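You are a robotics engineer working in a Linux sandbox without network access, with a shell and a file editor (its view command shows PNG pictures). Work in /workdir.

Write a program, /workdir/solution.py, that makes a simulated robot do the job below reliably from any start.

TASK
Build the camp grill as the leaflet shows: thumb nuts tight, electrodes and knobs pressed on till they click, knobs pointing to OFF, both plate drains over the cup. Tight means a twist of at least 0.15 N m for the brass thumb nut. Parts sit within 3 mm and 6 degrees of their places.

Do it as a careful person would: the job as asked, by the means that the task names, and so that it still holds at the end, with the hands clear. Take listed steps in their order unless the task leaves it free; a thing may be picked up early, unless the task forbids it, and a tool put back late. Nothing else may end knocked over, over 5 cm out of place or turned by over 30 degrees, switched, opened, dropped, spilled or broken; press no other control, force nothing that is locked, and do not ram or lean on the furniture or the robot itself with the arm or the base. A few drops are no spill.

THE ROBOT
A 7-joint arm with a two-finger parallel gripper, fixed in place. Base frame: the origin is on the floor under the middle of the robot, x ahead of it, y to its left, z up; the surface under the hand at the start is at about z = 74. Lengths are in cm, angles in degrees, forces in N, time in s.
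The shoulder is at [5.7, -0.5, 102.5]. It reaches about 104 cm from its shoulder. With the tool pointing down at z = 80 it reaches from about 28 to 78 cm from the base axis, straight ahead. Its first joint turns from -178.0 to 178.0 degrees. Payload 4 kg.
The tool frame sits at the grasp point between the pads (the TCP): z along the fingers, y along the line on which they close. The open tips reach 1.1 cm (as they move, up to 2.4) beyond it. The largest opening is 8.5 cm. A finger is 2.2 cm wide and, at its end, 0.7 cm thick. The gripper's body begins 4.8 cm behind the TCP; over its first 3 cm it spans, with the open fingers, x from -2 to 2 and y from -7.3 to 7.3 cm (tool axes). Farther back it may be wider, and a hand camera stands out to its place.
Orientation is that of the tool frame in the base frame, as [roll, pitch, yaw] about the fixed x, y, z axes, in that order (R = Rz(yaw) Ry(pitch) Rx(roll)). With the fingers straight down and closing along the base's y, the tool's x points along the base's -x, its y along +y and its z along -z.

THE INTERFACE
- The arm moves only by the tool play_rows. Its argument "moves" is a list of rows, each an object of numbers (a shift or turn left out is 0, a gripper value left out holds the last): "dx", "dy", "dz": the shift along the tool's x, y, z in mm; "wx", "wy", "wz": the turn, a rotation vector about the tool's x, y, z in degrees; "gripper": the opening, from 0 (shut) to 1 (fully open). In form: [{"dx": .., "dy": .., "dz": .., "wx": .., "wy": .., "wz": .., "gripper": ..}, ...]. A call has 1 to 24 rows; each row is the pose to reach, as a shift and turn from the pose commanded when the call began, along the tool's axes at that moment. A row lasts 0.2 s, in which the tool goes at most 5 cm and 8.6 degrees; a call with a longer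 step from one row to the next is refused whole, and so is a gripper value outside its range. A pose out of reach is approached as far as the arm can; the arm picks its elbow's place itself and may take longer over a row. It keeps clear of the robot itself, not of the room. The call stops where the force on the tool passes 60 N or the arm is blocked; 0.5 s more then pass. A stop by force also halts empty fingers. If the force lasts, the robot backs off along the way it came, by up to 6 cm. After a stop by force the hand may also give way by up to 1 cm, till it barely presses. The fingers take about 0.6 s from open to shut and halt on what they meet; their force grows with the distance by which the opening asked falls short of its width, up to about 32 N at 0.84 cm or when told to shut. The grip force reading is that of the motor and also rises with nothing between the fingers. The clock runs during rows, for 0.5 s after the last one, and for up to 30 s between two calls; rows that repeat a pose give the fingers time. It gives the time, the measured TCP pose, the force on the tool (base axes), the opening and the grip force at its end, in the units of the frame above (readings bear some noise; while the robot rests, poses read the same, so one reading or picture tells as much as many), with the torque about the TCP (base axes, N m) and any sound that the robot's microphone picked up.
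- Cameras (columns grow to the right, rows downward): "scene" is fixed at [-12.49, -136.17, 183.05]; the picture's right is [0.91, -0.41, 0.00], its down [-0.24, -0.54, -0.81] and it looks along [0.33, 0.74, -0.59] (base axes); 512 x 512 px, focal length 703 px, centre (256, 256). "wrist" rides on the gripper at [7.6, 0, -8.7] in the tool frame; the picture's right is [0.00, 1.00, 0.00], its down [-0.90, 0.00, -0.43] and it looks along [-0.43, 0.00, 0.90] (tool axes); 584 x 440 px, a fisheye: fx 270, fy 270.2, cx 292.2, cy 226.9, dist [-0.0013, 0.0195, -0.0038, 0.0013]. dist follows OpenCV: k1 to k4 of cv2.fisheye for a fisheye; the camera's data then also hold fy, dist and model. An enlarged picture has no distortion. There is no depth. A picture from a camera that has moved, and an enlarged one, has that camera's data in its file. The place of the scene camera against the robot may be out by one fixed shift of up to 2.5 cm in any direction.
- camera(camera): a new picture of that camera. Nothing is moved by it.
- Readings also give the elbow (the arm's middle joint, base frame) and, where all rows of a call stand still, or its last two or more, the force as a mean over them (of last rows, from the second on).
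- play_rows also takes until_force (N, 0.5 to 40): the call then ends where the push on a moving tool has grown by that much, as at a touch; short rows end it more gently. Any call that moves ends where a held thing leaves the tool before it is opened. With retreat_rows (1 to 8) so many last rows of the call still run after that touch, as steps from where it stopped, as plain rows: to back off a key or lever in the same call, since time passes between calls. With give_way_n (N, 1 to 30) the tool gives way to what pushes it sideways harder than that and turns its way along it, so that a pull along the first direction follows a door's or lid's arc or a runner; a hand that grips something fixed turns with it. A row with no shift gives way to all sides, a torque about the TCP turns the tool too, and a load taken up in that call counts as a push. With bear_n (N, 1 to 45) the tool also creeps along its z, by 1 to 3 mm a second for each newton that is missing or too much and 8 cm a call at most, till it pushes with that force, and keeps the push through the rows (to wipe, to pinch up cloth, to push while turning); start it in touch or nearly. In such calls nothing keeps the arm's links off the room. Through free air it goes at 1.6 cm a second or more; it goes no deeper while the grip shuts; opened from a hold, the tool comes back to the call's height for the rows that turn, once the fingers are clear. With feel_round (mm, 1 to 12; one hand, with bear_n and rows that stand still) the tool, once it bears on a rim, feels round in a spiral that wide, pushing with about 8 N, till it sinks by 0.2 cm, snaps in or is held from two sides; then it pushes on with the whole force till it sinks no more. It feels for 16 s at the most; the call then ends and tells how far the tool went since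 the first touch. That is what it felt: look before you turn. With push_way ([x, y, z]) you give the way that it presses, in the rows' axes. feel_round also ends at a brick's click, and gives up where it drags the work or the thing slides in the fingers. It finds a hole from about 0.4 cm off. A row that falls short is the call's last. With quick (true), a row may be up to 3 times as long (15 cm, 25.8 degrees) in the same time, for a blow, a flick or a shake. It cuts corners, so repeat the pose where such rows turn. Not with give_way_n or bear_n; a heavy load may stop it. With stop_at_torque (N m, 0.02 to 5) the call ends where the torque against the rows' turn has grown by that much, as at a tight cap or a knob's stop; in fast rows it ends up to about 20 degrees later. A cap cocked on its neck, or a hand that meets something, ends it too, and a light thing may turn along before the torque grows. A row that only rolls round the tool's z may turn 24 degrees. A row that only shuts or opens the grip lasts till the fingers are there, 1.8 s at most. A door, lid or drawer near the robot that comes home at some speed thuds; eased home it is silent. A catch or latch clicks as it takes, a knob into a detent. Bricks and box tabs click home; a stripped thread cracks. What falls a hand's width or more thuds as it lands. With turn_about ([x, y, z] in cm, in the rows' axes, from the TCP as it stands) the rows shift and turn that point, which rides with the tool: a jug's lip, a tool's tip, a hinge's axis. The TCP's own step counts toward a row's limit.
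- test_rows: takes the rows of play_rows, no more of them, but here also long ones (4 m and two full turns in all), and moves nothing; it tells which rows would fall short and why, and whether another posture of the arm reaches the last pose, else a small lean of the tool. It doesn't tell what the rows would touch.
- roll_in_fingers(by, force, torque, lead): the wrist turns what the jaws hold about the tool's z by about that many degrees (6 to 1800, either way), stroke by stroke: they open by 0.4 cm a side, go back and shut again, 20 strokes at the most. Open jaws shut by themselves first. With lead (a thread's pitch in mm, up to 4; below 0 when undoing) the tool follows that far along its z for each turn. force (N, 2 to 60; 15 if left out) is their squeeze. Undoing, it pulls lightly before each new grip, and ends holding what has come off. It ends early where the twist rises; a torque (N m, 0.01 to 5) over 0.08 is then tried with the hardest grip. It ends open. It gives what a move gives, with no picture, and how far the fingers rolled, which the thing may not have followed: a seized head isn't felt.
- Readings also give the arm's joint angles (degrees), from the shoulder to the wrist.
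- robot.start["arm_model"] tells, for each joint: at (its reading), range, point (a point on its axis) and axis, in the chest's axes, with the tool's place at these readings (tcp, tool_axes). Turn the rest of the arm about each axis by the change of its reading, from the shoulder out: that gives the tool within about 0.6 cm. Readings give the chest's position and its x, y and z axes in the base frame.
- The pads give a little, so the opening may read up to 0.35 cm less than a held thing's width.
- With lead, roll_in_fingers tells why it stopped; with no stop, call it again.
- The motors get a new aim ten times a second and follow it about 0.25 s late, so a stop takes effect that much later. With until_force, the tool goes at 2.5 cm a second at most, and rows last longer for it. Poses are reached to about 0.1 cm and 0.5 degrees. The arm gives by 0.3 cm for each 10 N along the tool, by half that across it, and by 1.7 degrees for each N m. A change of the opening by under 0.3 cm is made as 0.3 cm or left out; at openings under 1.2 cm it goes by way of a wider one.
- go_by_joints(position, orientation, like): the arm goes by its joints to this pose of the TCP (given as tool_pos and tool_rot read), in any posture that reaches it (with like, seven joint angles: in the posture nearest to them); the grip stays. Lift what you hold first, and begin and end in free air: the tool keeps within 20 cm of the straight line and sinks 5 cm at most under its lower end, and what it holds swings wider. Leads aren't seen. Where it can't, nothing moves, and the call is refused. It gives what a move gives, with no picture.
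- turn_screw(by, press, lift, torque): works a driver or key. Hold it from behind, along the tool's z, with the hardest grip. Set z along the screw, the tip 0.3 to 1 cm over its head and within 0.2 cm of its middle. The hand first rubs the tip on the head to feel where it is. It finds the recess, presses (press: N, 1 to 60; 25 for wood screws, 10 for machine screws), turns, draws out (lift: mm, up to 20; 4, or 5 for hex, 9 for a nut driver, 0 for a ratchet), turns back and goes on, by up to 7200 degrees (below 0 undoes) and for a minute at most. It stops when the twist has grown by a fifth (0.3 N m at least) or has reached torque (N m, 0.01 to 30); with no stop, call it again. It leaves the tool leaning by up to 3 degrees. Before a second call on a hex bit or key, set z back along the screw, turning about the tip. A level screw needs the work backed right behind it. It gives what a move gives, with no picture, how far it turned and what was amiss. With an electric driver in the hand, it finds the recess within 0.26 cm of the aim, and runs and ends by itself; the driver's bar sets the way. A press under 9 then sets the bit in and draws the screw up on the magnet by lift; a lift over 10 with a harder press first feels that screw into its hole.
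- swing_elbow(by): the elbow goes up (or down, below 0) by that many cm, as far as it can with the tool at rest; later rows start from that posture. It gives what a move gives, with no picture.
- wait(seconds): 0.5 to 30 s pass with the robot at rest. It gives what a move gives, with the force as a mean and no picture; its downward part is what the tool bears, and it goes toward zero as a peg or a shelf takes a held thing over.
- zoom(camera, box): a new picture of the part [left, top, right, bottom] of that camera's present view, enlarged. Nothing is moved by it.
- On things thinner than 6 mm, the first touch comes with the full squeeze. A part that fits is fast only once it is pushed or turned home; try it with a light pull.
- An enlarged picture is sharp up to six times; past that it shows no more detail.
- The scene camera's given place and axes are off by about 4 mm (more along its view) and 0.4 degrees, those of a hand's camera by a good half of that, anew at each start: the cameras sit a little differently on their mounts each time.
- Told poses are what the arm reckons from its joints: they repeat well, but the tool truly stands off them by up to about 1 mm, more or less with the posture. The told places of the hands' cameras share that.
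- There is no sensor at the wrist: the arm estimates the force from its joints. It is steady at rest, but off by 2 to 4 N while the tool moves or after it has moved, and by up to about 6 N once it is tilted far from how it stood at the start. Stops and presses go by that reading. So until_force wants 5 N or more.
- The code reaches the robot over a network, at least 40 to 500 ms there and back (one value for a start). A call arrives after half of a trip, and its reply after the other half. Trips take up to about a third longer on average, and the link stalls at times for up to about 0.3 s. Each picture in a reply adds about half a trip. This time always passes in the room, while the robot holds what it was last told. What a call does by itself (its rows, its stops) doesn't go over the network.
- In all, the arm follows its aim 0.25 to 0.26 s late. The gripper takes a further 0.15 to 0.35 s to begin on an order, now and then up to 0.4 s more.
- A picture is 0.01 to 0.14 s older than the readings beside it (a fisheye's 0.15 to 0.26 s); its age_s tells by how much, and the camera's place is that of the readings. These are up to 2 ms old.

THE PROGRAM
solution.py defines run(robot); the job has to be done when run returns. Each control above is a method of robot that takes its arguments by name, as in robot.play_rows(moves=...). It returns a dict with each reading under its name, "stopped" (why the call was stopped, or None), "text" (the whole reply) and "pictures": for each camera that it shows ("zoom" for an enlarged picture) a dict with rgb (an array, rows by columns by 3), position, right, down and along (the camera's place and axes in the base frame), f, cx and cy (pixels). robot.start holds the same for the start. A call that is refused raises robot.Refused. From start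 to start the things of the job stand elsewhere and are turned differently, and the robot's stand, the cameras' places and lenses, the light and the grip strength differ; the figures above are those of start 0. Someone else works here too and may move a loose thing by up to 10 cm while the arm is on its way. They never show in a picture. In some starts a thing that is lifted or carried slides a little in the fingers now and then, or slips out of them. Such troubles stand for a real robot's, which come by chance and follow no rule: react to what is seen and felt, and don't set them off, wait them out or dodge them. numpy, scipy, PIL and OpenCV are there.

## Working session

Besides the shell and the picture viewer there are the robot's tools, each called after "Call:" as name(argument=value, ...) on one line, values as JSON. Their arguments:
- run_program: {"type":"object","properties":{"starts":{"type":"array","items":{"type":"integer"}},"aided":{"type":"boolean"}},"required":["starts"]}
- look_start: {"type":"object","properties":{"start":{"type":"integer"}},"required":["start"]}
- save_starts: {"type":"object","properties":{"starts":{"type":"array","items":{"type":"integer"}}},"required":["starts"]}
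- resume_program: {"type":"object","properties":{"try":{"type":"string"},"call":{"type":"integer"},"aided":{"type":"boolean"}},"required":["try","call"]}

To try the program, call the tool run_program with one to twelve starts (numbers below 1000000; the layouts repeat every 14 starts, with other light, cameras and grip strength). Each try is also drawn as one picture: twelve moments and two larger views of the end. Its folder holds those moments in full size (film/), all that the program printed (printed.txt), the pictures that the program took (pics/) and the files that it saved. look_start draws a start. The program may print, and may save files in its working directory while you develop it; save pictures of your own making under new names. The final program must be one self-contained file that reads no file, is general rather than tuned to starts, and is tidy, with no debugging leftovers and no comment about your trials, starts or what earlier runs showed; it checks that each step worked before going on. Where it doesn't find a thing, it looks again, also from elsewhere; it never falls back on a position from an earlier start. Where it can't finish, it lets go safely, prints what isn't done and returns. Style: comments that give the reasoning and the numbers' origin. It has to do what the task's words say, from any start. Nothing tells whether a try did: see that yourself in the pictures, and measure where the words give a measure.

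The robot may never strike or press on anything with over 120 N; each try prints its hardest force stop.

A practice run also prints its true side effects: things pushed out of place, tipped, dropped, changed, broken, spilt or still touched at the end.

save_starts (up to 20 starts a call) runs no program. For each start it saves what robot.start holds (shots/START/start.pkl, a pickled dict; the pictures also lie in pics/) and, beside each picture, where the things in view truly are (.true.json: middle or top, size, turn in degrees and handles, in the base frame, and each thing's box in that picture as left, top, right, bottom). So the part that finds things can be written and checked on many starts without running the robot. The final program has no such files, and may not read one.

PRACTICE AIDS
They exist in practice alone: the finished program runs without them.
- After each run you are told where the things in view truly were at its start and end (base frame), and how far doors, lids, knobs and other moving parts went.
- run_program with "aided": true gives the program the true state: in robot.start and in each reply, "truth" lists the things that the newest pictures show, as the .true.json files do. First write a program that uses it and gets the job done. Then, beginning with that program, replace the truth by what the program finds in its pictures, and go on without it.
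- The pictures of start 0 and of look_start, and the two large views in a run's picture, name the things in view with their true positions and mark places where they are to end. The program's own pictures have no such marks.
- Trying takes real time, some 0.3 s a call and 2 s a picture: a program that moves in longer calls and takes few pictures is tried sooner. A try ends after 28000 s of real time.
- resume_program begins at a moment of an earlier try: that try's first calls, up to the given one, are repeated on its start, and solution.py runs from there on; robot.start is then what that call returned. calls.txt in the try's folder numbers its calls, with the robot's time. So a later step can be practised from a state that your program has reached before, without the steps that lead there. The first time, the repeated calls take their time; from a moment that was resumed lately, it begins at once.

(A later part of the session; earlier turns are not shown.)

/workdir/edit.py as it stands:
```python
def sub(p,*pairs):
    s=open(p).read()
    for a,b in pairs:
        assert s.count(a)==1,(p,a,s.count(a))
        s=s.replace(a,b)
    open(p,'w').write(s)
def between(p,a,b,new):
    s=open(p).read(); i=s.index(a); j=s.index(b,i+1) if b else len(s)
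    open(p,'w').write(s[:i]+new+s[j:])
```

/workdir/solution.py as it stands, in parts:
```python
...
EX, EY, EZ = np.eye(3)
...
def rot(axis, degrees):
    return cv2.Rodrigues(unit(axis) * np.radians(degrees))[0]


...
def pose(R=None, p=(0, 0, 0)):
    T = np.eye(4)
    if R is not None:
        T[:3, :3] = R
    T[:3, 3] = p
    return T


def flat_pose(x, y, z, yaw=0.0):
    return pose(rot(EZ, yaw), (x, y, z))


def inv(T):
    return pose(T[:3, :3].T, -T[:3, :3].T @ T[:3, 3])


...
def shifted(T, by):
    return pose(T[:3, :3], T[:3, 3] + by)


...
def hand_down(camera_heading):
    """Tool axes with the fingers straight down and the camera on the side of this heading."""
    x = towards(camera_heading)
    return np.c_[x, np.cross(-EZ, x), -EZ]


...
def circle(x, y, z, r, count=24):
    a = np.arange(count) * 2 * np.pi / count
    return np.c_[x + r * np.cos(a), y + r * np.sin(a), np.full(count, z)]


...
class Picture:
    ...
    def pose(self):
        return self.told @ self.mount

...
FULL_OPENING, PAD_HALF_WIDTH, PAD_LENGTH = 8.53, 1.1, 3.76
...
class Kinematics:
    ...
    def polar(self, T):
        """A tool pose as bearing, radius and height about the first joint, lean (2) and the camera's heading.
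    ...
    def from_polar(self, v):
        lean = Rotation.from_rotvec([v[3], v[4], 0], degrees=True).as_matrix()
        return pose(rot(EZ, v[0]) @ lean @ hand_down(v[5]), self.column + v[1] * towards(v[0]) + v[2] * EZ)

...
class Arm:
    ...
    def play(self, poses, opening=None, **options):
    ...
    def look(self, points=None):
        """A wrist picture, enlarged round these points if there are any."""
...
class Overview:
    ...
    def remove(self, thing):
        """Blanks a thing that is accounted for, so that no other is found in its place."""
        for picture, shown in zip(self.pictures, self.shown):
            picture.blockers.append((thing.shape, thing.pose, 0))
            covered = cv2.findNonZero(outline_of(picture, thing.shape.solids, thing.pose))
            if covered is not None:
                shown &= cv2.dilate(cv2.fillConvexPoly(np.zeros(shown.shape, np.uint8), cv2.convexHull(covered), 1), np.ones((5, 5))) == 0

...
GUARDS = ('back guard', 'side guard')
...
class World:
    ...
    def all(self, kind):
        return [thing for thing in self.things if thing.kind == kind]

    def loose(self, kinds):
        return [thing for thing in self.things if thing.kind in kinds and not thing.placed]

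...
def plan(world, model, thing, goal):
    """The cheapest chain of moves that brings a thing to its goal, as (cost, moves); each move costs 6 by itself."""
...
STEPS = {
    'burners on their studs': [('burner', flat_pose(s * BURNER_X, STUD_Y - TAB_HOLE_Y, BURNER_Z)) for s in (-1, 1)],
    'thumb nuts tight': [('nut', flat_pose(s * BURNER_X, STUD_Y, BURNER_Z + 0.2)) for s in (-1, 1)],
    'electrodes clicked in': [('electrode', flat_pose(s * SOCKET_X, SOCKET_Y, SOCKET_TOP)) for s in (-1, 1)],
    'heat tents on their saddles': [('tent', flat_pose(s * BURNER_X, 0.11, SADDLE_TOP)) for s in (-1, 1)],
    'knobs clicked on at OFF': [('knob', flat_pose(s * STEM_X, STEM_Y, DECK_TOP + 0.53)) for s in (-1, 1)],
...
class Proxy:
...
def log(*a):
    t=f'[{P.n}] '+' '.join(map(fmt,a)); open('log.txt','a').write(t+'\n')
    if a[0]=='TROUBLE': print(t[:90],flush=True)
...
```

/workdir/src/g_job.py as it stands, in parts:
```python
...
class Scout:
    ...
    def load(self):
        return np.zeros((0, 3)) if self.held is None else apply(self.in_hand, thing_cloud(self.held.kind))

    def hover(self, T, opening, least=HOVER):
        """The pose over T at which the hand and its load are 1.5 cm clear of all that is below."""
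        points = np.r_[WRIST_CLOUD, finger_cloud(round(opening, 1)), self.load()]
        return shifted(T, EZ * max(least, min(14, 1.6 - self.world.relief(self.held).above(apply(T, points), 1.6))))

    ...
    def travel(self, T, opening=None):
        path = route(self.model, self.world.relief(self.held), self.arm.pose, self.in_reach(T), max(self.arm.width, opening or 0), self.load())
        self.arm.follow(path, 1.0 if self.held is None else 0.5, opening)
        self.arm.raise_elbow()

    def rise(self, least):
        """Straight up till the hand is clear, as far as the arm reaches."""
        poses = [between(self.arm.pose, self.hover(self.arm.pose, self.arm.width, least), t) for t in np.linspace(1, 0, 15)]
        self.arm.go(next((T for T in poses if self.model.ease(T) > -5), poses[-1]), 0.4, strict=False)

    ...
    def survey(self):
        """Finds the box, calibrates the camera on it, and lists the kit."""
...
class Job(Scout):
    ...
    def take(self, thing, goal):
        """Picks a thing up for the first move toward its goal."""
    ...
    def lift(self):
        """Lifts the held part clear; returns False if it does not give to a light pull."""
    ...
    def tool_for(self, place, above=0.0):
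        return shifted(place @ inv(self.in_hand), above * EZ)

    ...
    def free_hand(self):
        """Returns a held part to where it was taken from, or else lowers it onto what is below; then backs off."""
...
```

```bash
cd /workdir && cat src/b_shapes.py; cat dev.py mont.py
```

```text
# ---------------------------------------------------------------- the kit, as measured in enlarged pictures
# The box's frame has its origin on the table under the box's middle, x to the right and y to the back.

BURNER_X, BURNER_Z, STUD_Y, STUD_TOP = 7.7, 4.0, 7.72, 5.4
SOCKET_X, SOCKET_Y, SOCKET_TOP = 3.0, 0.11, 3.63
STEM_X, STEM_Y, STEM_TOP, DECK_TOP = 9.2, -9.5, 7.18, 5.32
SADDLE_TOP, FENCE_TOP, RIM_TOP, RECESS_Y, RECESS_FLOOR = 4.4, 5.0, 7.5, -8.73, 3.4
SIDE_SLOT_X, SIDE_SLOT_Y, BACK_SLOT_Y, CLIP_FLOOR, CLIP_TOP = 16.06, 2.71, 12.26, 4.0, 6.0
TAB_HOLE_Y, BLOCK_HOLE_X, BLOCK_TOP, RACK_FLOOR, RACK_PITCH = 5.9, 2.2, 1.8, 0.6, 3.5


def box_shape():
    solids = [block(-15.5, 15.5, -6.3, 11.7, 1.63, 2.13), block(-0.3, 0.3, -6.02, 11.42, 2.13, RIM_TOP),
              block(-15.5, 15.5, -6.3, -6.02, 2.13, RIM_TOP), block(-15.5, 15.5, 11.42, 11.7, 2.13, RIM_TOP),
              block(-2.9, 2.9, -10.75, -6.72, 1.63, RECESS_FLOOR), block(-2.9, 2.9, -12.3, -10.75, 1.63, 4.58),
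              block(-2.9, 2.9, -6.72, -6.3, 1.63, 4.58)]
    marks = []
    for s in (-1, 1):
        x = s * BURNER_X
        solids += [block(s * 15.22, s * 15.5, -6.3, 11.7, 2.13, RIM_TOP), block(s * 2.9, s * 15.5, -12.3, -6.3, 1.63, DECK_TOP),
                   lathe([(0.8, 2.13), (0.8, 3.85)], x, STUD_Y), lathe([(0.25, 3.85), (0.25, STUD_TOP)], x, STUD_Y, count=16),
                   lathe([(0.8, 2.13), (0.8, SOCKET_TOP)], s * SOCKET_X, SOCKET_Y)]
        solids.append(prism([(0.4 * towards(a))[:2] + (s * STEM_X, STEM_Y) for a in range(-45, 226, 27)], DECK_TOP, STEM_TOP))
        marks.append(mark(circle(s * SOCKET_X, SOCKET_Y, SOCKET_TOP, 0.39, 16), EZ))
        for inner, outer, end in ((-3.51, -4.85, -5.13), (3.73, 5.07, 5.35)):  # the saddles and their fences
            solids.append(block(x - 1, x + 1, inner, outer, 2.13, 3.12))
            for u in (-1, 1):
                solids += [block(x + u, x + u * 2.81, inner, outer, 2.13, SADDLE_TOP),
                           block(x + u * 2.52, x + u * 2.81, inner, end, SADDLE_TOP, FENCE_TOP),
                           block(x + u * 1.41, x + u * 2.52, outer, end, SADDLE_TOP, FENCE_TOP)]
        for a, b, end in ((-3.19, -1.42, -3.49), (8.61, 6.83, 8.91)):  # each clip has two cheeks and an end
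            solids += [block(s * 15.5, s * 15.82, a, b, 3, CLIP_TOP), block(s * 16.3, s * 16.57, a, b, 3, CLIP_TOP),
                       block(s * 15.5, s * 16.57, a, end, 3, CLIP_TOP)]
        solids += [block(s * 7.21, s * 9, 11.7, 12.02, 3, CLIP_TOP), block(s * 7.21, s * 9, 12.5, 12.77, 3, CLIP_TOP),
                   block(s * 9, s * 9.3, 11.7, 12.77, 3, CLIP_TOP)]
    return Shape(solids, marks, 0.25)


def burner_shape():
    tab = [(-1.1, 3.5), (1.1, 3.5), (1.1, 6.6), (0.6, 7.1), (-0.6, 7.1), (-1.1, 6.6)]
    solids = [lathe([(0.9, -7.15), (0.9, 3.3), (0.39, 4.1)], along_y=True), prism(tab, -0.2, 0.2)]
    marks = [mark(circle(0, TAB_HOLE_Y, 0.2, 0.365, 16), EZ)]
    marks += [mark(circle(0, 0.7 * i - 4.95, 0.9, 0.1, 6) @ R.T, R @ EZ) for i in range(12) for R in (rot(EY, -32), rot(EY, 32))]
    return Shape(solids, marks, 0.15)


def plate_shape(drain_side):
    s = drain_side
    solids = [block(-7.55, 7.55, -8.27, 9.5, 0.8, 1.1), block(-7.55, 7.55, 9.15, 9.5, 1.1, 2.7),
              block(-7.55, -7.2, -8.27, 9.5, 1.1, 2.7), block(7.2, 7.55, -8.27, 9.5, 1.1, 2.7),
              block(-s * 7.55, s * 4.73, -8.27, -7.92, 1.1, 2.7), block(s * 4.92, s * 7.06, -9.46, -8.27, 0.8, 1.1)]
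    solids += [block(a * 7.25, a * 5.75, y, y - np.sign(y) * 1.5, 0, 0.8, drawn=False) for a in (-1, 1) for y in (-7.97, 9.2)]
    solids += [block(x - 0.27, x + 0.27, -5.9, 8.2, 1.1, 1.45) for x in 1.6 * (np.arange(8) - 3.5) if s < 0]
    return Shape(solids, (), 0.25)


def nut_shape():
    a = np.arange(36) * np.pi / 18
    rings = [np.c_[np.outer(1.08 + 0.14 * np.cos(6 * a) - less, [1, 1]) * np.c_[np.cos(a), np.sin(a)], np.full(36, z)]
             for less, z in ((0, 0.8), (0, 1.95))]
    return Shape([lathe([(0.75, 0), (0.75, 0.8)]), Solid(rings)], [mark(circle(0, 0, 2.0, 0.335, 16), EZ)], 0.08)


def knob_shape():
    bar = [(-0.57, -1.63), (0.57, -1.63), (0.57, 1.08), (0, 1.75), (-0.57, 1.08)]
    return Shape([lathe([(1.91, 0), (1.91, 0.9), (1.5, 1.69)], count=32), prism(bar, 1.69, 2.75)],
                 [mark([(-0.3, 0.45, 2.75), (0.3, 0.45, 2.75), (0, 1.4, 2.75)], EZ)], 0.1)


def cup_shape():
    walls = [block(s * 2.52, s * 2.8, -1.9, 1.9, 0.3, 3.6) for s in (-1, 1)] + \
            [block(-2.52, 2.52, s * 1.62, s * 1.9, 0.3, 3.6) for s in (-1, 1)]
    return Shape([block(-2.8, 2.8, -1.9, 1.9, 0, 0.3)] + walls, (), 0.15)


def guard_sheet(half, y=0.0, z=0.0):
    outline = np.array([(-half, 0), (half, 0), (half, 6.8), (half - 1.2, 8), (1.2 - half, 8), (-half, 6.8)])
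    return prism(outline + (0, z), y - 0.15, y + 0.15, (0, 2, 1))


def guard_shape(half):
    """Seen edge on, only the short edges across the sheet tell where it ends, so they are given more weight."""
    sheet = guard_sheet(half)
    across = sheet.edges[np.abs(sheet.edges[:, 0, 1] - sheet.edges[:, 1, 1]) > 0.2]
    return Shape([sheet], [across] * 5, 0.2)


def rack_solids():
    spans = ((-4.82, -3.7), (-3.3, -0.2), (0.2, 3.3), (3.7, 4.82))
    return [block(-5.5, 5.5, -4.82, 4.82, 0, RACK_FLOOR)] + [block(s * 3.2, s * 4.8, a, b, RACK_FLOOR, 2.05) for s in (-1, 1) for a, b in spans]


SHAPES = {
    'box': box_shape(),
    'burner': burner_shape(),
    'nut': nut_shape(),
    'electrode': Shape([lathe([(0.24, -1.3), (0.32, -1.05), (0.32, 0)], count=16), lathe([(0.65, 0), (0.65, 1.7), (0.4, 2.0)]),
                        lathe([(0.08, 2.0), (0.08, 2.8)], count=6)], (), 0.08),
    'tent': Shape([prism([(-2.41, 0), (2.41, 0), (2.41, 1.08), (0, 2.15), (-2.41, 1.08)], -4.85, 4.85, (0, 2, 1))], (), 0.15),
    'knob': knob_shape(),
    'cup': cup_shape(),
    'flat plate': plate_shape(1),
    'ribbed plate': plate_shape(-1),
    'back guard': guard_shape(8.9),
    'side guard': guard_shape(5.8),
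    'rack': Shape(rack_solids(), (), 0.15),
    'full rack': Shape(rack_solids() + [guard_sheet(half, i * RACK_PITCH, RACK_FLOOR) for i, half in ((-1, 8.9), (0, 5.8), (1, 5.8))], (), 0.25),
    'block': Shape([block(-4.2, 4.2, -2, 2, 0, BLOCK_TOP)],
                   [mark(circle(s * BLOCK_HOLE_X, 0, BLOCK_TOP, 0.42, 16), EZ) for s in (-1, 1)], 0.15),
    'cradle': Shape([block(-5, 5, -6, 6, 0, 0.55)] + [block(a, b, y - 0.4, y + 0.4, 0.55, 1.38) for y in (-3, 3)
                                                      for a, b in ((-4.4, -3.47), (-1.55, 1.55), (3.47, 4.4))], (), 0.2),
    'leaflet': Shape([prism([(0, 0), (15.25, 26.4), (15.5, 26.25), (0.25, -0.15)], -20.9, 20.9, (1, 2, 0))], (), 1.0),
}


# ---------------------------------------------------------------- the hand (tool frame), from its pictures

FULL_OPENING, PAD_HALF_WIDTH, PAD_LENGTH = 8.53, 1.1, 3.76


def tip(opening):
    """How far the pads reach beyond the TCP: they swing on links 5.7 cm long, and reach 1.1 cm when open."""
    return np.sqrt(5.715 ** 2 - (3.7 - (FULL_OPENING - opening) / 2) ** 2) - 3.256


def pads_shape(opening):
    """Each pad is a layer of rubber on a light metal plate."""
    end, half = tip(opening), opening / 2 + 0.01
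    outline = [(-1.1, end - PAD_LENGTH), (1.1, end - PAD_LENGTH), (1.1, end - 0.35), (0.75, end), (-0.75, end), (-1.1, end - 0.35)]
    return Shape([prism(outline, s * (half + a), s * (half + b), (0, 2, 1)) for s in (-1, 1) for a, b in ((0, 0.156), (0.156, 0.665))], (), 0.08)


@functools.lru_cache(64)
def hand_shape(opening):
    """The palm and the fingers: all of the hand that its camera sees."""
    end, half = tip(opening), opening / 2
    solids = [block(-1.6, 1.6, -3.8, 3.8, -9, -4.8)]
    for s in (-1, 1):
        knuckle = [(half + 0.4, end - 3.6), (half + 1.9, end - 3.6), (half + 3.2, end - 5.2), (6.2 + 0.16 * half, -7), (6.2, -9.5), (0.5, -7)]
        solids += [block(-1.1, 1.1, s * half, s * (half + 0.7), end - PAD_LENGTH, end),
                   block(-0.75, 0.75, s * (half + 0.7), s * (half + 1.4), end - PAD_LENGTH, end - 0.6),
                   prism(np.array(knuckle) * [s, 1], -1.5, 1.5, (1, 2, 0))]
    return Shape(solids, (), 1.0)


# Behind the fingers: the palm, the gripper's body, the wrist, a plug's housing, and two cameras.
WRIST = Shape([block(-2, 2, -3.8, 3.8, -9, -4.8), lathe([(3.8, -14), (3.8, -8.7)], count=12), lathe([(4.7, -36), (4.7, -14)], count=12),
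               block(-5.3, -3.3, -1.6, 1.6, -12, -8.7), block(3.3, 7.7, -4.3, 4.3, -17, -14.5),
               prism([(3.3, -12), (9.8, -12), (9.8, -8), (8.6, -8), (3.3, -9.2)], -2.2, 2.2, (0, 2, 1))], (), 1.0)
import json, sys, os, glob, pickle
sys.path.insert(0,'/workdir/src')
for _f in sorted(glob.glob('/workdir/src/[a-y]_*.py')): exec(compile(open(_f).read(),_f,'exec'))
np.set_printoptions(precision=3,suppress=True,linewidth=170)
def load(path,mount=None):
    path=path[:-4] if path.endswith('.png') else path
    p=json.load(open(path+'.json')); p['rgb']=cv2.imread(path+'.png')[...,::-1].copy(); return Picture(p,mount)
def zooms(run,mount=None): return {int(f.split('/')[-1].split('_')[0]):load(f,mount) for f in sorted(glob.glob(f'/workdir/runs/{run}/pics/*zoom.png'))}
def overlay(pic,items,k=1,gamma=1.0,keep=None):
    im=(255*(pic.rgb/255.)**gamma).astype(np.uint8)[...,::-1].copy()
    if k!=1: im=cv2.resize(im,None,fx=k,fy=k,interpolation=cv2.INTER_CUBIC)
    for shape,T in items:
        e=Edges(shape,T,pic,0,5000,keep)
        for (u,v),s in zip(e.pixels,e.support()):
            cv2.circle(im,(int(((u+.5)*k-.5)*16),int(((v+.5)*k-.5)*16)),12,(0,255,0) if s>.4 else (255,0,255),-1,cv2.LINE_AA,4)
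    return im
def tile(ims,cols,out,size=None):
    if size: ims=[cv2.resize(i,None,fx=size/max(i.shape[:2]),fy=size/max(i.shape[:2]),interpolation=cv2.INTER_AREA) for i in ims]
    h=max(i.shape[0] for i in ims); w=max(i.shape[1] for i in ims)
    W=np.zeros((h*((len(ims)+cols-1)//cols),w*cols,3),np.uint8)
    for i,im in enumerate(ims): W[i//cols*h:i//cols*h+im.shape[0],i%cols*w:i%cols*w+im.shape[1]]=im
    cv2.imwrite(out,W)
def fit_params(build,params,T,pics,free,freedom,cal=None,rounds=6,reach=0.35,sig=0.2,verbose=True,pic_slack=0.0):
    """params dict; free names; freedom rows for the pose; cal: sigma vector(6) for the mount or None"""
    params=dict(params); freedom=np.asarray(freedom,float).reshape(-1,6); mount=pics[0].mount.copy()
    n=len(free); m=len(freedom); c=0 if cal is None else 6
    spread=np.r_[np.full(n,sig),np.ones(m),cal if c else []]; so_far=np.zeros(len(spread))
    for it in range(rounds):
        S=build(params); D=[(build({**params,k:params[k]+0.01},S.counts).points-S.points)/0.01 for k in free]
        pivot=apply(T,S.middle)
        found=[Edges(S,T,p,reach,1500) for p in pics]; found=[e for e in found if len(e.index)]
        Js=[]
        for e in found:
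            J=[np.array([((d[e.index]@T[:3,:3].T)*e.pull).sum(1) for d in D]).reshape(n,len(e.index)).T, e.motion(pivot)@freedom.T]
            if c:
                C=e.picture.pose; M=-e.motion(C[:3,3]); J.append(np.c_[M[:,:3]@C[:3,:3],M[:,3:]@C[:3,:3]])
            Js.append(np.concatenate(J,1))
        w=max(1.3,reach*found[0].scale*0.6*0.6**it)
        step,cov=settle(found,Js,spread,0*spread,so_far*0.3,(w,w,w*.8,w*.8,max(1.2,w*.7)))
        so_far+=step
        for k,s in zip(free,step): params[k]+=s
        T=moved(T,step[n:n+m]@freedom,pivot)
        if c:
            mount=mount@moved(np.eye(4),step[-6:],np.zeros(3))
            for p in pics: p.mount=mount
        if verbose: print(it,round(w,1),round(support(found),3),end=' | ')
    sd=np.sqrt(np.diag(cov))
    if verbose:
        print(); print(', '.join(f'{k}={params[k]:.3f}({s:.3f})' for k,s in zip(free,sd)))
        print('pose',T[:3,3],heading(T[:3,0]),rotvec(T),'mount',mount[:3,3],rotvec(mount))
    return params,T,mount
def rec(L):
    f=glob.glob(f'/workdir/runs/0[01][09]_start{L+14}/rec.pkl')[0]
    R,start=pickle.load(open(f,'rb')); return R,start
def survey(L):
    R,start=rec(L); pics=[]
    for r in R:
        if r[0]=='survey':
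            p=Picture(r[1]); p.blockers=[(hand_shape(8.5),r[2],.15)]; pics.append(p)
    return pics,start
import sys
from PIL import Image, ImageDraw
out,cols,size=sys.argv[1],int(sys.argv[2]),int(sys.argv[3]); fs=sys.argv[4:]
ims=[Image.open(f).convert('RGB') for f in fs]
for i,im in enumerate(ims):
    k=size/max(im.size); ims[i]=im.resize((int(im.width*k),int(im.height*k)),Image.LANCZOS)
w=max(i.width for i in ims);h=max(i.height for i in ims)
W=Image.new('RGB',(w*cols,h*((len(ims)+cols-1)//cols)))
for i,im in enumerate(ims):
    ImageDraw.Draw(im).text((2,2),fs[i].split('/')[-1][:-4],fill=(255,0,255)); W.paste(im,((i%cols)*w,(i//cols)*h))
W.save(out)
```

```bash
cd /workdir && A=runs/027_start34; B=runs/027_start37; python3 mont.py pics/m.png 3 520 $A/o0429_1_ribbedplate.jpg $A/o0541_1_box.jpg $A/o0553_2_box.jpg $B/o0325_2_box.jpg $B/o0337_2_box.jpg $B/o0325_1_backguard.jpg; ls $A | grep "o054\|o044"
```

```text
o0442_1_ribbedplate.jpg
o0442_2_box.jpg
o0449_1_box.jpg
o0449_2_ribbedplate.jpg
o0541_1_box.jpg
o0541_2_backguard.jpg
o0541_3_backguard.jpg
o0545_1_backguard.jpg
o0545_2_backguard.jpg
```

View /workdir/pics/m.png

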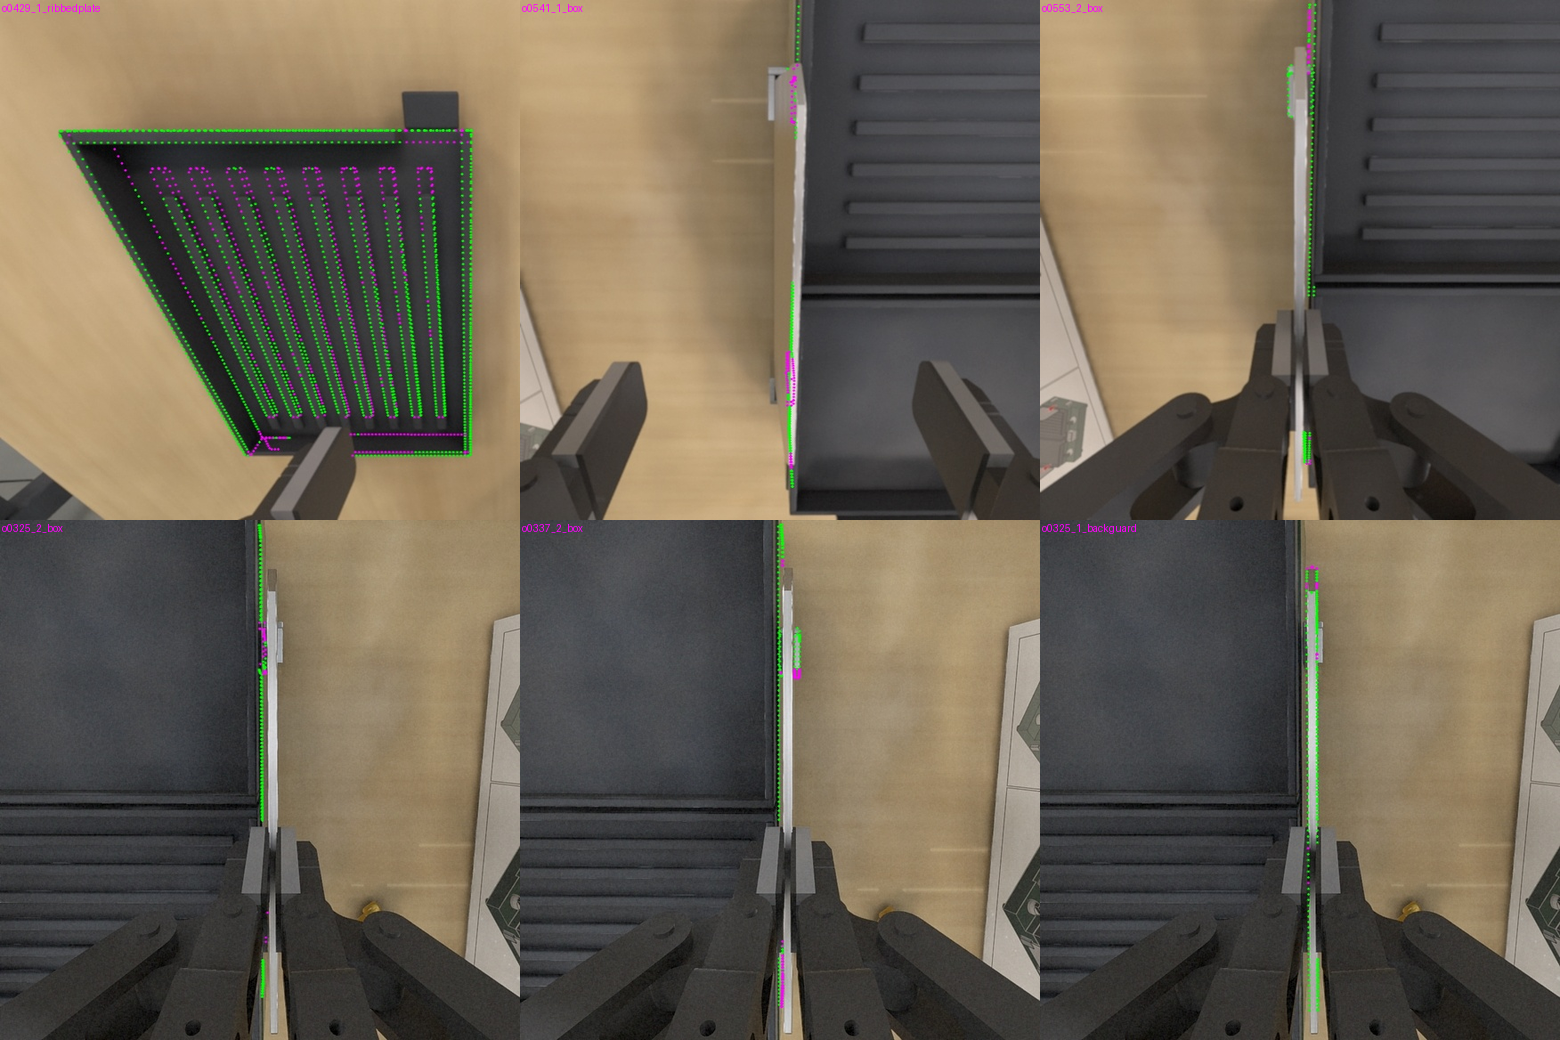

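```bash
cd /workdir && R=runs/027_start37; awk '/take back guard/{f=1} f' $R/log.txt | grep "in hand\|sight\|aim\|landed" | awk '{printf "%s ", $0} /landed/{print ""}' | sed 's/\[[0-9]*\] //g; s/t [0-9.]* z [0-9.]*//; s/Tz.*//' | cut -c1-230 | head -30; grep "^\[32[4-9]\]\|^\[33[89]\]\|^\[340\]" $R/replies.txt | cut -c1-230
```

```text
in hand (-0.18 0.14 0.01) (0.26 -0.71 0.05) 0.79 0.00 sight (-0.33 -0.00 0.00) 0.02 0.83 aim (0 0) (0.01 -0.03 2.50) (-0.01 -0.22 -0.01) landed 0.73 (0.02 -0.13)  F (0.50 -1.20 0.20) 
in hand (0.05 -0.02 0.04) (-0.09 -0.41 0.20) 0.77 0.00 sight (-0.28 -0.03 -0.00) 0.20 0.79 aim (0 0) (0.00 -0.03 2.56) (0.08 -0.15 -0.18) landed 0.69 (0.04 -0.06)  F (0.60 1.10 -0.90) 
in hand (-0.01 0.03 0.03) (0.03 -0.27 -0.00) 0.79 0.00 sight (-0.04 0.02 0.00) 0.00 0.63 aim (0.00 0.12) (-0.02 -0.01 2.52) (0.11 0.16 0.11) landed 0.62 (0.02 -0.12)  F (0.00 -1.10 -0.90) 
in hand (0.02 -0.03 0.02) (0.09 -0.26 -0.06) 0.81 0.00 sight (-0.27 -0.02 0.00) 0.07 0.86 aim (-0.00 -0.12) (0.01 0.06 2.51) (0.25 -0.06 0.14) landed 2.26 (-0.01 -0.02)  F (-0.20 0.20 -3.60) 
in hand (0.06 0.04 0.03) (0.10 -0.13 -0.08) 0.78 0.00 sight (-0.26 -0.03 -0.00) 0.19 0.76 aim (0.12 0.00) (0.03 -0.01 2.51) (-0.18 0.02 -0.28) landed 2.28 (0.04 -0.13)  F (1.20 1.30 -1.00) 
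in hand (0.03 -0.01 0.01) (-0.06 -0.08 0.11) 0.79 0.00 sight (-0.25 -0.02 -0.00) 0.12 0.80 aim (-0.12 0.00) (-0.01 -0.01 2.49) (-0.16 -0.01 -0.23) landed 0.57 (0.06 -0.02)  F (0.70 1.10 0.00) 
in hand (-0.04 -0.03 0.01) (-0.05 -0.12 0.01) 0.82 0.00 sight (-0.29 -0.01 -0.00) 0.13 0.80 aim (0.16 0.16) (0.02 -0.01 2.52) (0.23 -0.24 0.38) landed 2.40 (0.05 -0.03)  F (-0.50 1.20 1.10) 
in hand (0.06 0.02 0.02) (0.07 0.04 -0.08) 0.80 0.00 sight (-0.25 -0.02 0.00) 0.04 0.83 aim (0.00 0.22) (0.04 -0.02 2.58) (-0.34 0.08 0.16) landed 2.54 (0.02 0.04)  F (0.60 1.10 -1.20) 
in hand (-0.04 0.00 0.03) (-0.02 -0.10 0.06) 0.79 0.00 sight (-0.23 -0.03 -0.00) 0.28 0.77 aim (-0.16 0.16) (-0.01 0.05 2.54) (-0.03 -0.02 -0.28) landed 2.51 (-0.00 0.06)  F (-0.20 0.30 -0.90) 
in hand (-0.04 0.01 0.01) (0.05 -0.07 -0.09) 0.80 0.00 sight (-0.26 -0.03 -0.00) 0.11 0.83 aim (-0.22 0.00) (-0.04 0.01 2.47) (-0.00 0.09 0.02) landed 0.52 (0.00 -0.00)  F (-0.20 1.90 -2.30) 
in hand (0.06 -0.02 0.01) (-0.04 -0.09 0.08) 0.80 0.00 sight (-0.23 -0.04 -0.00) 0.11 0.83 aim (-0.16 -0.16) (-0.03 -0.04 2.52) (-0.09 -0.11 -0.13) landed 0.51 (0.02 0.04)  F (-0.80 -0.20 0.00) 
in hand (-0.06 0.00 0.01) (0.01 -0.17 -0.05) 0.80 0.00 sight (-0.26 -0.06 0.00) 0.10 0.81 aim (-0.00 -0.22) (-0.02 -0.03 2.46) (0.44 0.08 -0.11) landed 0.47 (0.05 0.06)  F (0.60 2.10 -3.20) 
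in hand (-0.00 0.02 0.02) (0.03 -0.08 -0.04) 0.77 0.00 sight (-0.27 -0.04 0.00) 0.12 0.76 aim (0.16 -0.16) (-0.01 0.02 2.46) (-0.14 0.00 0.18) landed 0.46 (-0.00 -0.16)  F (-0.90 -2.00 0.80) 
in hand (0.04 -0.02 0.01) (-0.03 -0.10 0.03) 0.82 0.00 sight (-0.23 -0.02 -0.00) 0.11 0.82 aim (0.22 -0.00) (0.01 -0.04 2.48) (0.17 -0.02 -0.05) landed 1.98 (0.07 -0.25)  F (-1.20 -1.10 -0.70) 
in hand (-0.10 -0.09 0.00) (0.10 -0.02 0.00) 0.78 0.00 in hand (0.04 0.09 0.01) (0.13 -0.18 0.11) 0.82 0.00 sight (-0.03 0.05 -0.00) 0.01 0.46 aim (0 0) (0.05 -0.04 2.50) (-0.08 -0.13 0.16) landed 0.49 (-0.00 -0.05)  F (-0.80 1.90
in hand (0.00 0.07 0.03) (0.11 -0.12 0.02) 0.81 0.00 sight (-0.26 -0.02 0.00) 0.08 0.80 aim (0 0) (0.02 0.03 2.49) (0.00 0.18 0.06) landed 2.38 (0.08 -0.03)  F (-1.30 1.00 -1.30) 
in hand (0.03 -0.01 0.02) (0.13 -0.06 -0.02) 0.78 0.00 sight (-0.23 0.01 -0.00) 0.17 0.78 aim (0.00 0.12) (0.03 0.01 2.50) (-0.25 -0.09 -0.28) landed 2.41 (0.00 -0.02)  F (0.50 3.20 -1.10) 
in hand (-0.03 -0.02 0.02) (-0.03 -0.09 -0.00) 0.80 0.00 sight (-0.28 -0.01 -0.00) 0.18 0.75 aim (-0.00 -0.12) (-0.00 -0.01 2.51) (0.16 -0.02 0.23) landed 0.43 (0.07 0.04)  F (0.90 1.20 -1.10) 
in hand (0.02 -0.00 0.02) (0.03 -0.11 -0.07) 0.79 0.00 sight (-0.27 -0.03 0.00) 0.09 0.83 aim (0.12 0.00) (0.05 0.02 2.51) (-0.16 0.18 0.24) landed 0.42 (0.06 -0.05)  F (-0.60 -1.00 0.70) 
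in hand (-0.30 0.03 0.08) (0.00 -0.72 0.17) 0.71 0.00 sight (-0.27 -0.02 -0.00) 0.19 0.66 aim (-0.12 0.00) (0.02 0.01 2.46) (-0.08 -0.25 -0.16) landed 0.92 (0.05 -0.12)  F (-0.60 -0.30 -1.80) 
in hand (0.05 0.01 0.04) (0.08 -0.33 -0.18) 0.75 0.00 sight (-0.25 -0.04 0.00) 0.15 0.76 aim (0.16 0.16) (0.13 -0.24 2.56) (-0.11 -0.22 -0.24) landed 0.92 (0.17 -0.32)  F (0.10 -0.40 0.70) 
in hand (0.01 -0.02 0.03) (-0.04 -0.35 0.03) 0.77 0.00 sight (-0.22 -0.01 0.00) 0.20 0.77 aim (0.00 0.22) (0.07 -0.13 2.57) (-0.16 -0.24 0.07) landed 0.88 (0.09 -0.15)  F (1.30 -0.60 -1.60) 
in hand (-0.08 -0.01 0.03) (-0.04 -0.35 0.11) 0.77 0.00 sight (-0.21 -0.03 0.00) 0.13 0.83 aim (-0.16 0.16) (-0.01 -0.05 2.49) (0.19 -0.15 0.04) landed 2.42 (0.08 -0.12)  F (-0.60 -0.70 -0.70) 
in hand (0.10 0.02 0.02) (0.03 -0.07 0.03) 0.77 0.00 sight (-0.24 -0.06 0.00) 0.13 0.81 aim (-0.22 0.00) (0.02 -0.05 2.43) (0.12 -0.02 -0.15) landed 0.83 (0.08 0.04)  F (0.00 2.50 0.40) 
in hand (0.03 -0.03 0.02) (-0.07 -0.15 0.13) 0.77 0.00 sight (-0.24 -0.01 0.00) 0.20 0.80 aim (-0.16 -0.16) (-0.04 0.00 2.47) (-0.03 0.14 0.10) landed 0.79 (0.01 0.06)  F (-0.80 0.60 -0.90) 
in hand (-0.01 0.01 0.02) (0.08 -0.12 -0.20) 0.79 0.00 sight (-0.23 0.06 0.00) 0.10 0.83 aim (-0.00 -0.22) (0.03 -0.09 2.56) (0.26 0.15 -0.19) landed 2.46 (0.02 -0.14)  F (-1.70 -0.40 -0.90) 
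in hand (0.04 0.01 0.02) (0.03 -0.01 -0.07) 0.79 0.00 sight (-0.22 -0.02 0.00) 0.17 0.80 aim (0.16 -0.16) (0.01 0.10 2.51) (0.24 -0.03 -0.04) landed 1.97 (-0.01 -0.01)  F (-1.60 -0.70 -1.20) 
in hand (0.17 -0.02 -0.01) (0.03 0.43 -0.12) 0.77 0.00 sight (-0.25 -0.01 0.00) 0.17 0.80 aim (0.22 -0.00) (0.01 -0.00 2.53) (0.18 0.05 0.11) landed 1.97 (0.07 -0.05)  F (1.20 0.30 -0.50) 
in hand (-0.09 -0.11 -0.00) (-0.16 0.40 0.08) 0.72 0.00 in hand (0.07 -0.05 -0.01) (-1.35 0.12 -0.62) 0.62 0.00 sight (-0.02 0.03 -0.00) -0.03 0.53 aim (0 0) (0.01 0.06 2.56) (0.23 -0.11 0.37) landed 1.18 (0.04 0.06)  F (-0.50 0.4
in hand (0.01 -0.03 -0.06) (-0.26 -0.00 -0.09) 0.65 0.00 sight (-0.04 0.05 0.00) -0.04 0.64 aim (0 0) (0.04 0.05 2.55) (0.13 -0.00 0.20) landed 1.23 (0.01 0.05)  F (0.90 2.20 -1.70) 
[324] play_rows 10 {'until_force': 8} 744.40 (63.74 2.03 89.43) (-179.90 -15.30 90.30) F (-0.70 2.20 -0.90) T (-0.32 0.20 0.01) w 0.28 J (-17 47 -22 69 1 66 91) ()
[326] play_rows 3 {} 746.80 (63.30 2.17 89.18) (179.50 -15.70 90.20) F (1.60 1.60 0.30) T (-0.17 0.09 -0.14) w 0.28 J (-18 46 -23 72 1 65 92) ()
[327] play_rows 13 {'until_force': 5} 749.80 (63.27 2.10 87.46) (179.30 -15.90 90.50) F (2.40 0.00 -0.40) T (-0.12 0.01 -0.03) w 0.31 J (-18 47 -23 73 1 62 92) (stopped in row 11: the force on the tool changed by as much as was as
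[328] play_rows 7 {'until_force': 5} 751.30 (63.31 2.07 87.41) (179.40 -16.00 90.40) F (0.50 -1.20 0.20) T (0.14 -0.21 -0.13) w 0.31 J (-18 48 -23 73 1 62 92) (stopped in row 3: the force on the tool changed by as much as was aske
[329] play_rows 5 {} 753.20 (63.30 2.18 89.22) (179.80 -15.70 90.20) F (-1.10 0.00 -3.40) T (0.04 -0.23 -0.35) w 0.31 J (-18 46 -23 71 1 65 91) ()
[338] play_rows 3 {} 766.30 (63.44 2.13 89.25) (179.90 -16.50 90.40) F (-0.70 0.70 -1.30) T (-0.09 -0.06 -0.10) w 0.28 J (-18 47 -24 70 0 66 92) ()
[339] play_rows 13 {'until_force': 5} 769.40 (63.47 2.02 87.34) (179.90 -16.50 90.30) F (-1.40 -3.10 -1.50) T (0.20 -0.19 -0.16) w 0.28 J (-18 48 -23 72 1 63 92) (stopped in row 11: the force on the tool changed by as much as was 
[340] play_rows 6 {'until_force': 5} 770.90 (63.48 2.02 87.35) (179.80 -16.40 90.30) F (0.00 -1.10 -0.90) T (-0.16 0.01 -0.05) w 0.28 J (-18 48 -23 72 1 63 92) (stopped in row 3: the force on the tool changed by as much as was ask
```

```bash
cd /workdir
cat > /tmp/e1.py <<'EOF'
from edit import sub, between
between('src/g_job.py', "    def look_round(self, point):", "        guards = world.loose(GUARDS)", '''    def views(self, point, span):
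        """Three pictures of all within `span` of a point: from over it and from either side, and the closer the smaller the span."""
        bearing, reach = self.model.polar(pose(hand_down(0), point))[:2]
        radius, pictures = np.clip(reach - 7, 28, 62), []
        for side in (-1, 0, 1):
            T = self.model.from_polar([bearing + side * np.degrees((4 + 0.4 * span) / (radius + 7)), radius, point[2] + 5 + 0.9 * span, 0,
                                       -np.clip(1.2 * (reach - radius), 0, 40), 0])
            self.travel(self.hover(T, FULL_OPENING, 0), FULL_OPENING)
            pictures.append(self.arm.look(np.concatenate([circle(*point[:2], point[2] + z, span) for z in (-1, 2)])))
        return pictures

    def look_round(self, point):
        """Takes stock afresh within about 15 cm of a point, where things may have been moved or dropped."""
        world = self.world
        pictures = self.views(np.r_[point[:2], world.level + 1], 17)
''')
EOF
PYTHONPATH=. python3 /tmp/e1.py; sed -n '/def views/,/def muster/p' src/g_job.py | tail -18; cat build.py
cat > probe_drop.py <<'EOF'

def pack(p):
    return dict(jpg=cv2.imencode('.png',p.rgb)[1],told=p.told,mount=p.mount,focal=p.focal,centre=p.centre,hand=p.blockers[0][1])
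def run(robot):
    global P
    P=Proxy(robot); job=Job(P); job.survey(); w=job.world; arm=job.arm
    rng=np.random.default_rng(int(abs(w.box.pose[0,3]*1000)))
    goals={k:w.box.pose@T for pl in STEPS.values() for k,T in pl}
    order=[t for k in ('nut','burner','knob','tent','cup','electrode','side guard','flat plate') for t in w.all(k)]
    for n,thing in enumerate(order):
        try:
            job.take(thing,goals[thing.kind]); job.lift()
            a=job.model.polar(arm.pose); b=job.model.polar(job.tool_for(w.box.pose@flat_pose(rng.uniform(-10,10),rng.uniform(-6,8),0)@pose((inv(w.box.pose)@goals[thing.kind])[:3,:3])))
            f=rng.choice([0.2,0.45,0.7,1.0]); v=a+(b-a)*f; v[2]=a[2]+2; v[5]=a[5]+rng.uniform(-30,30)*0; v[1]=np.clip(v[1],36,64)
            T=job.model.from_polar(v)
            if thing.shape.radius<7 and 'guard' not in thing.kind: T=T@pose(rot(EY,rng.uniform(20,45))@rot(EX,rng.uniform(-25,25)))
            elif thing.kind=='burner': T=T@pose(rot(EX,rng.uniform(-40,40)))
            job.travel(job.hover(T,arm.width,0)); 
            arm.holding=0; job.held=None; w.things.remove(thing); arm.play([arm.aim],min(8.5,arm.width+2.5))
            spot=arm.pose[:3,3]; job.rise(7)
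            wide=job.views(np.r_[spot[:2],w.level+1],17)
            tr=robot.camera(camera='wrist')['truth']
            pickle.dump(dict(kind=thing.kind,spot=spot,level=w.level,wood=w.wood,table=w.table,things=[(t.kind,t.pose) for t in w.things],wide=[pack(p) for p in wide],truth=tr),open(f'd{n:02d}.pkl','wb'))
            if n==0: print(tr[0])
            word={'side guard':'side wind','flat plate':'flat cook','knob':'gas knob','burner':'burner tube','electrode':'spark'}.get(thing.kind,thing.kind)
            c=[np.array(t['middle']) for t in tr if word in t['name']]
            c=[x for x in c if all(np.linalg.norm(x-o.middle)>1.2 for o in w.all(thing.kind))]
            if c:
                m=min(c,key=lambda x:np.linalg.norm((x-spot)[:2])); log('DROP',n,thing.kind,f,spot,m)
                if m[2]>70:
                    thing.pose=shifted(thing.pose,m-thing.middle); w.things.append(thing)
                    close=job.views(m,thing.shape.radius+1.5)
                    d=pickle.load(open(f'd{n:02d}.pkl','rb')); d.update(close=[pack(p) for p in close],true=m); pickle.dump(d,open(f'd{n:02d}.pkl','wb'))
            else: log('DROP',n,thing.kind,f,spot,'not seen')
        except (Trouble,robot.Refused) as e:
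            log('TROUBLE',e); job.free_hand()
EOF
python3 build.py dev && cat probe_drop.py >> solution.py; python3 -c "
import json,glob
print(json.load(open(glob.glob('shots/0/pics/*scene.true.json')[0]))[:2] if glob.glob('shots/0/pics/*scene.true.json') else glob.glob('shots/0/*'))"
```

```text
    def look_round(self, point):
        """Takes stock afresh within about 15 cm of a point, where things may have been moved or dropped."""
        world = self.world
        pictures = self.views(np.r_[point[:2], world.level + 1], 17)
        guards = world.loose(GUARDS)
        unsure = [thing for thing in world.loose(set(KIT) - {'leaflet', *GUARDS})
                  if np.linalg.norm((thing.middle - point)[:2]) < 13 and thing.middle[2] < world.level + 2.2]
        unsure += guards if any(map(world.doubt, guards)) else []
        world.things = [thing for thing in world.things if thing not in unsure]
        world.take_stock(Overview(pictures, point - 22, point + 22, world.level, world.wood))
        # What is not seen again still has to be kept clear of, till two close looks have shown that it is gone.
        for thing in unsure:
            if world.lacks(thing.kind) and world.doubt(thing) < 2 and \
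                    all(np.linalg.norm(thing.middle - other.middle) > 2 for other in world.all(thing.kind)):
                world.things.append(thing)

    def muster(self, kind):
import sys,glob,re
src=''.join(open(f).read() for f in sorted(glob.glob('/workdir/src/[a-z]_*.py')))
if sys.argv[1]=='dev':
    src+=open('/workdir/probe_part.py').read()+f'ONLY={[int(x) for x in sys.argv[2:]]}\n'
else:
    src=re.sub(r'^ *log\(.*\n','',src,flags=re.M)
compile(src,'solution.py','exec'); open('/workdir/solution.py','w').write(src); print(len(src.splitlines()),'lines')
1968 linesTraceback (most recent call last):
  File "<string>", line 3, in <module>
    print(json.load(open(glob.glob('shots/0/pics/*scene.true.json')[0]))[:2] if glob.glob('shots/0/pics/*scene.true.json') else glob.glob('shots/0/*'))
          ~~~~~~~~~~~~~~~~~~~~~~~~~~~~~~~~~~~~~~~~~~~~~~~~~~~~~~~~~~~~~~^^^^
KeyError: slice(None, 2, None)
```

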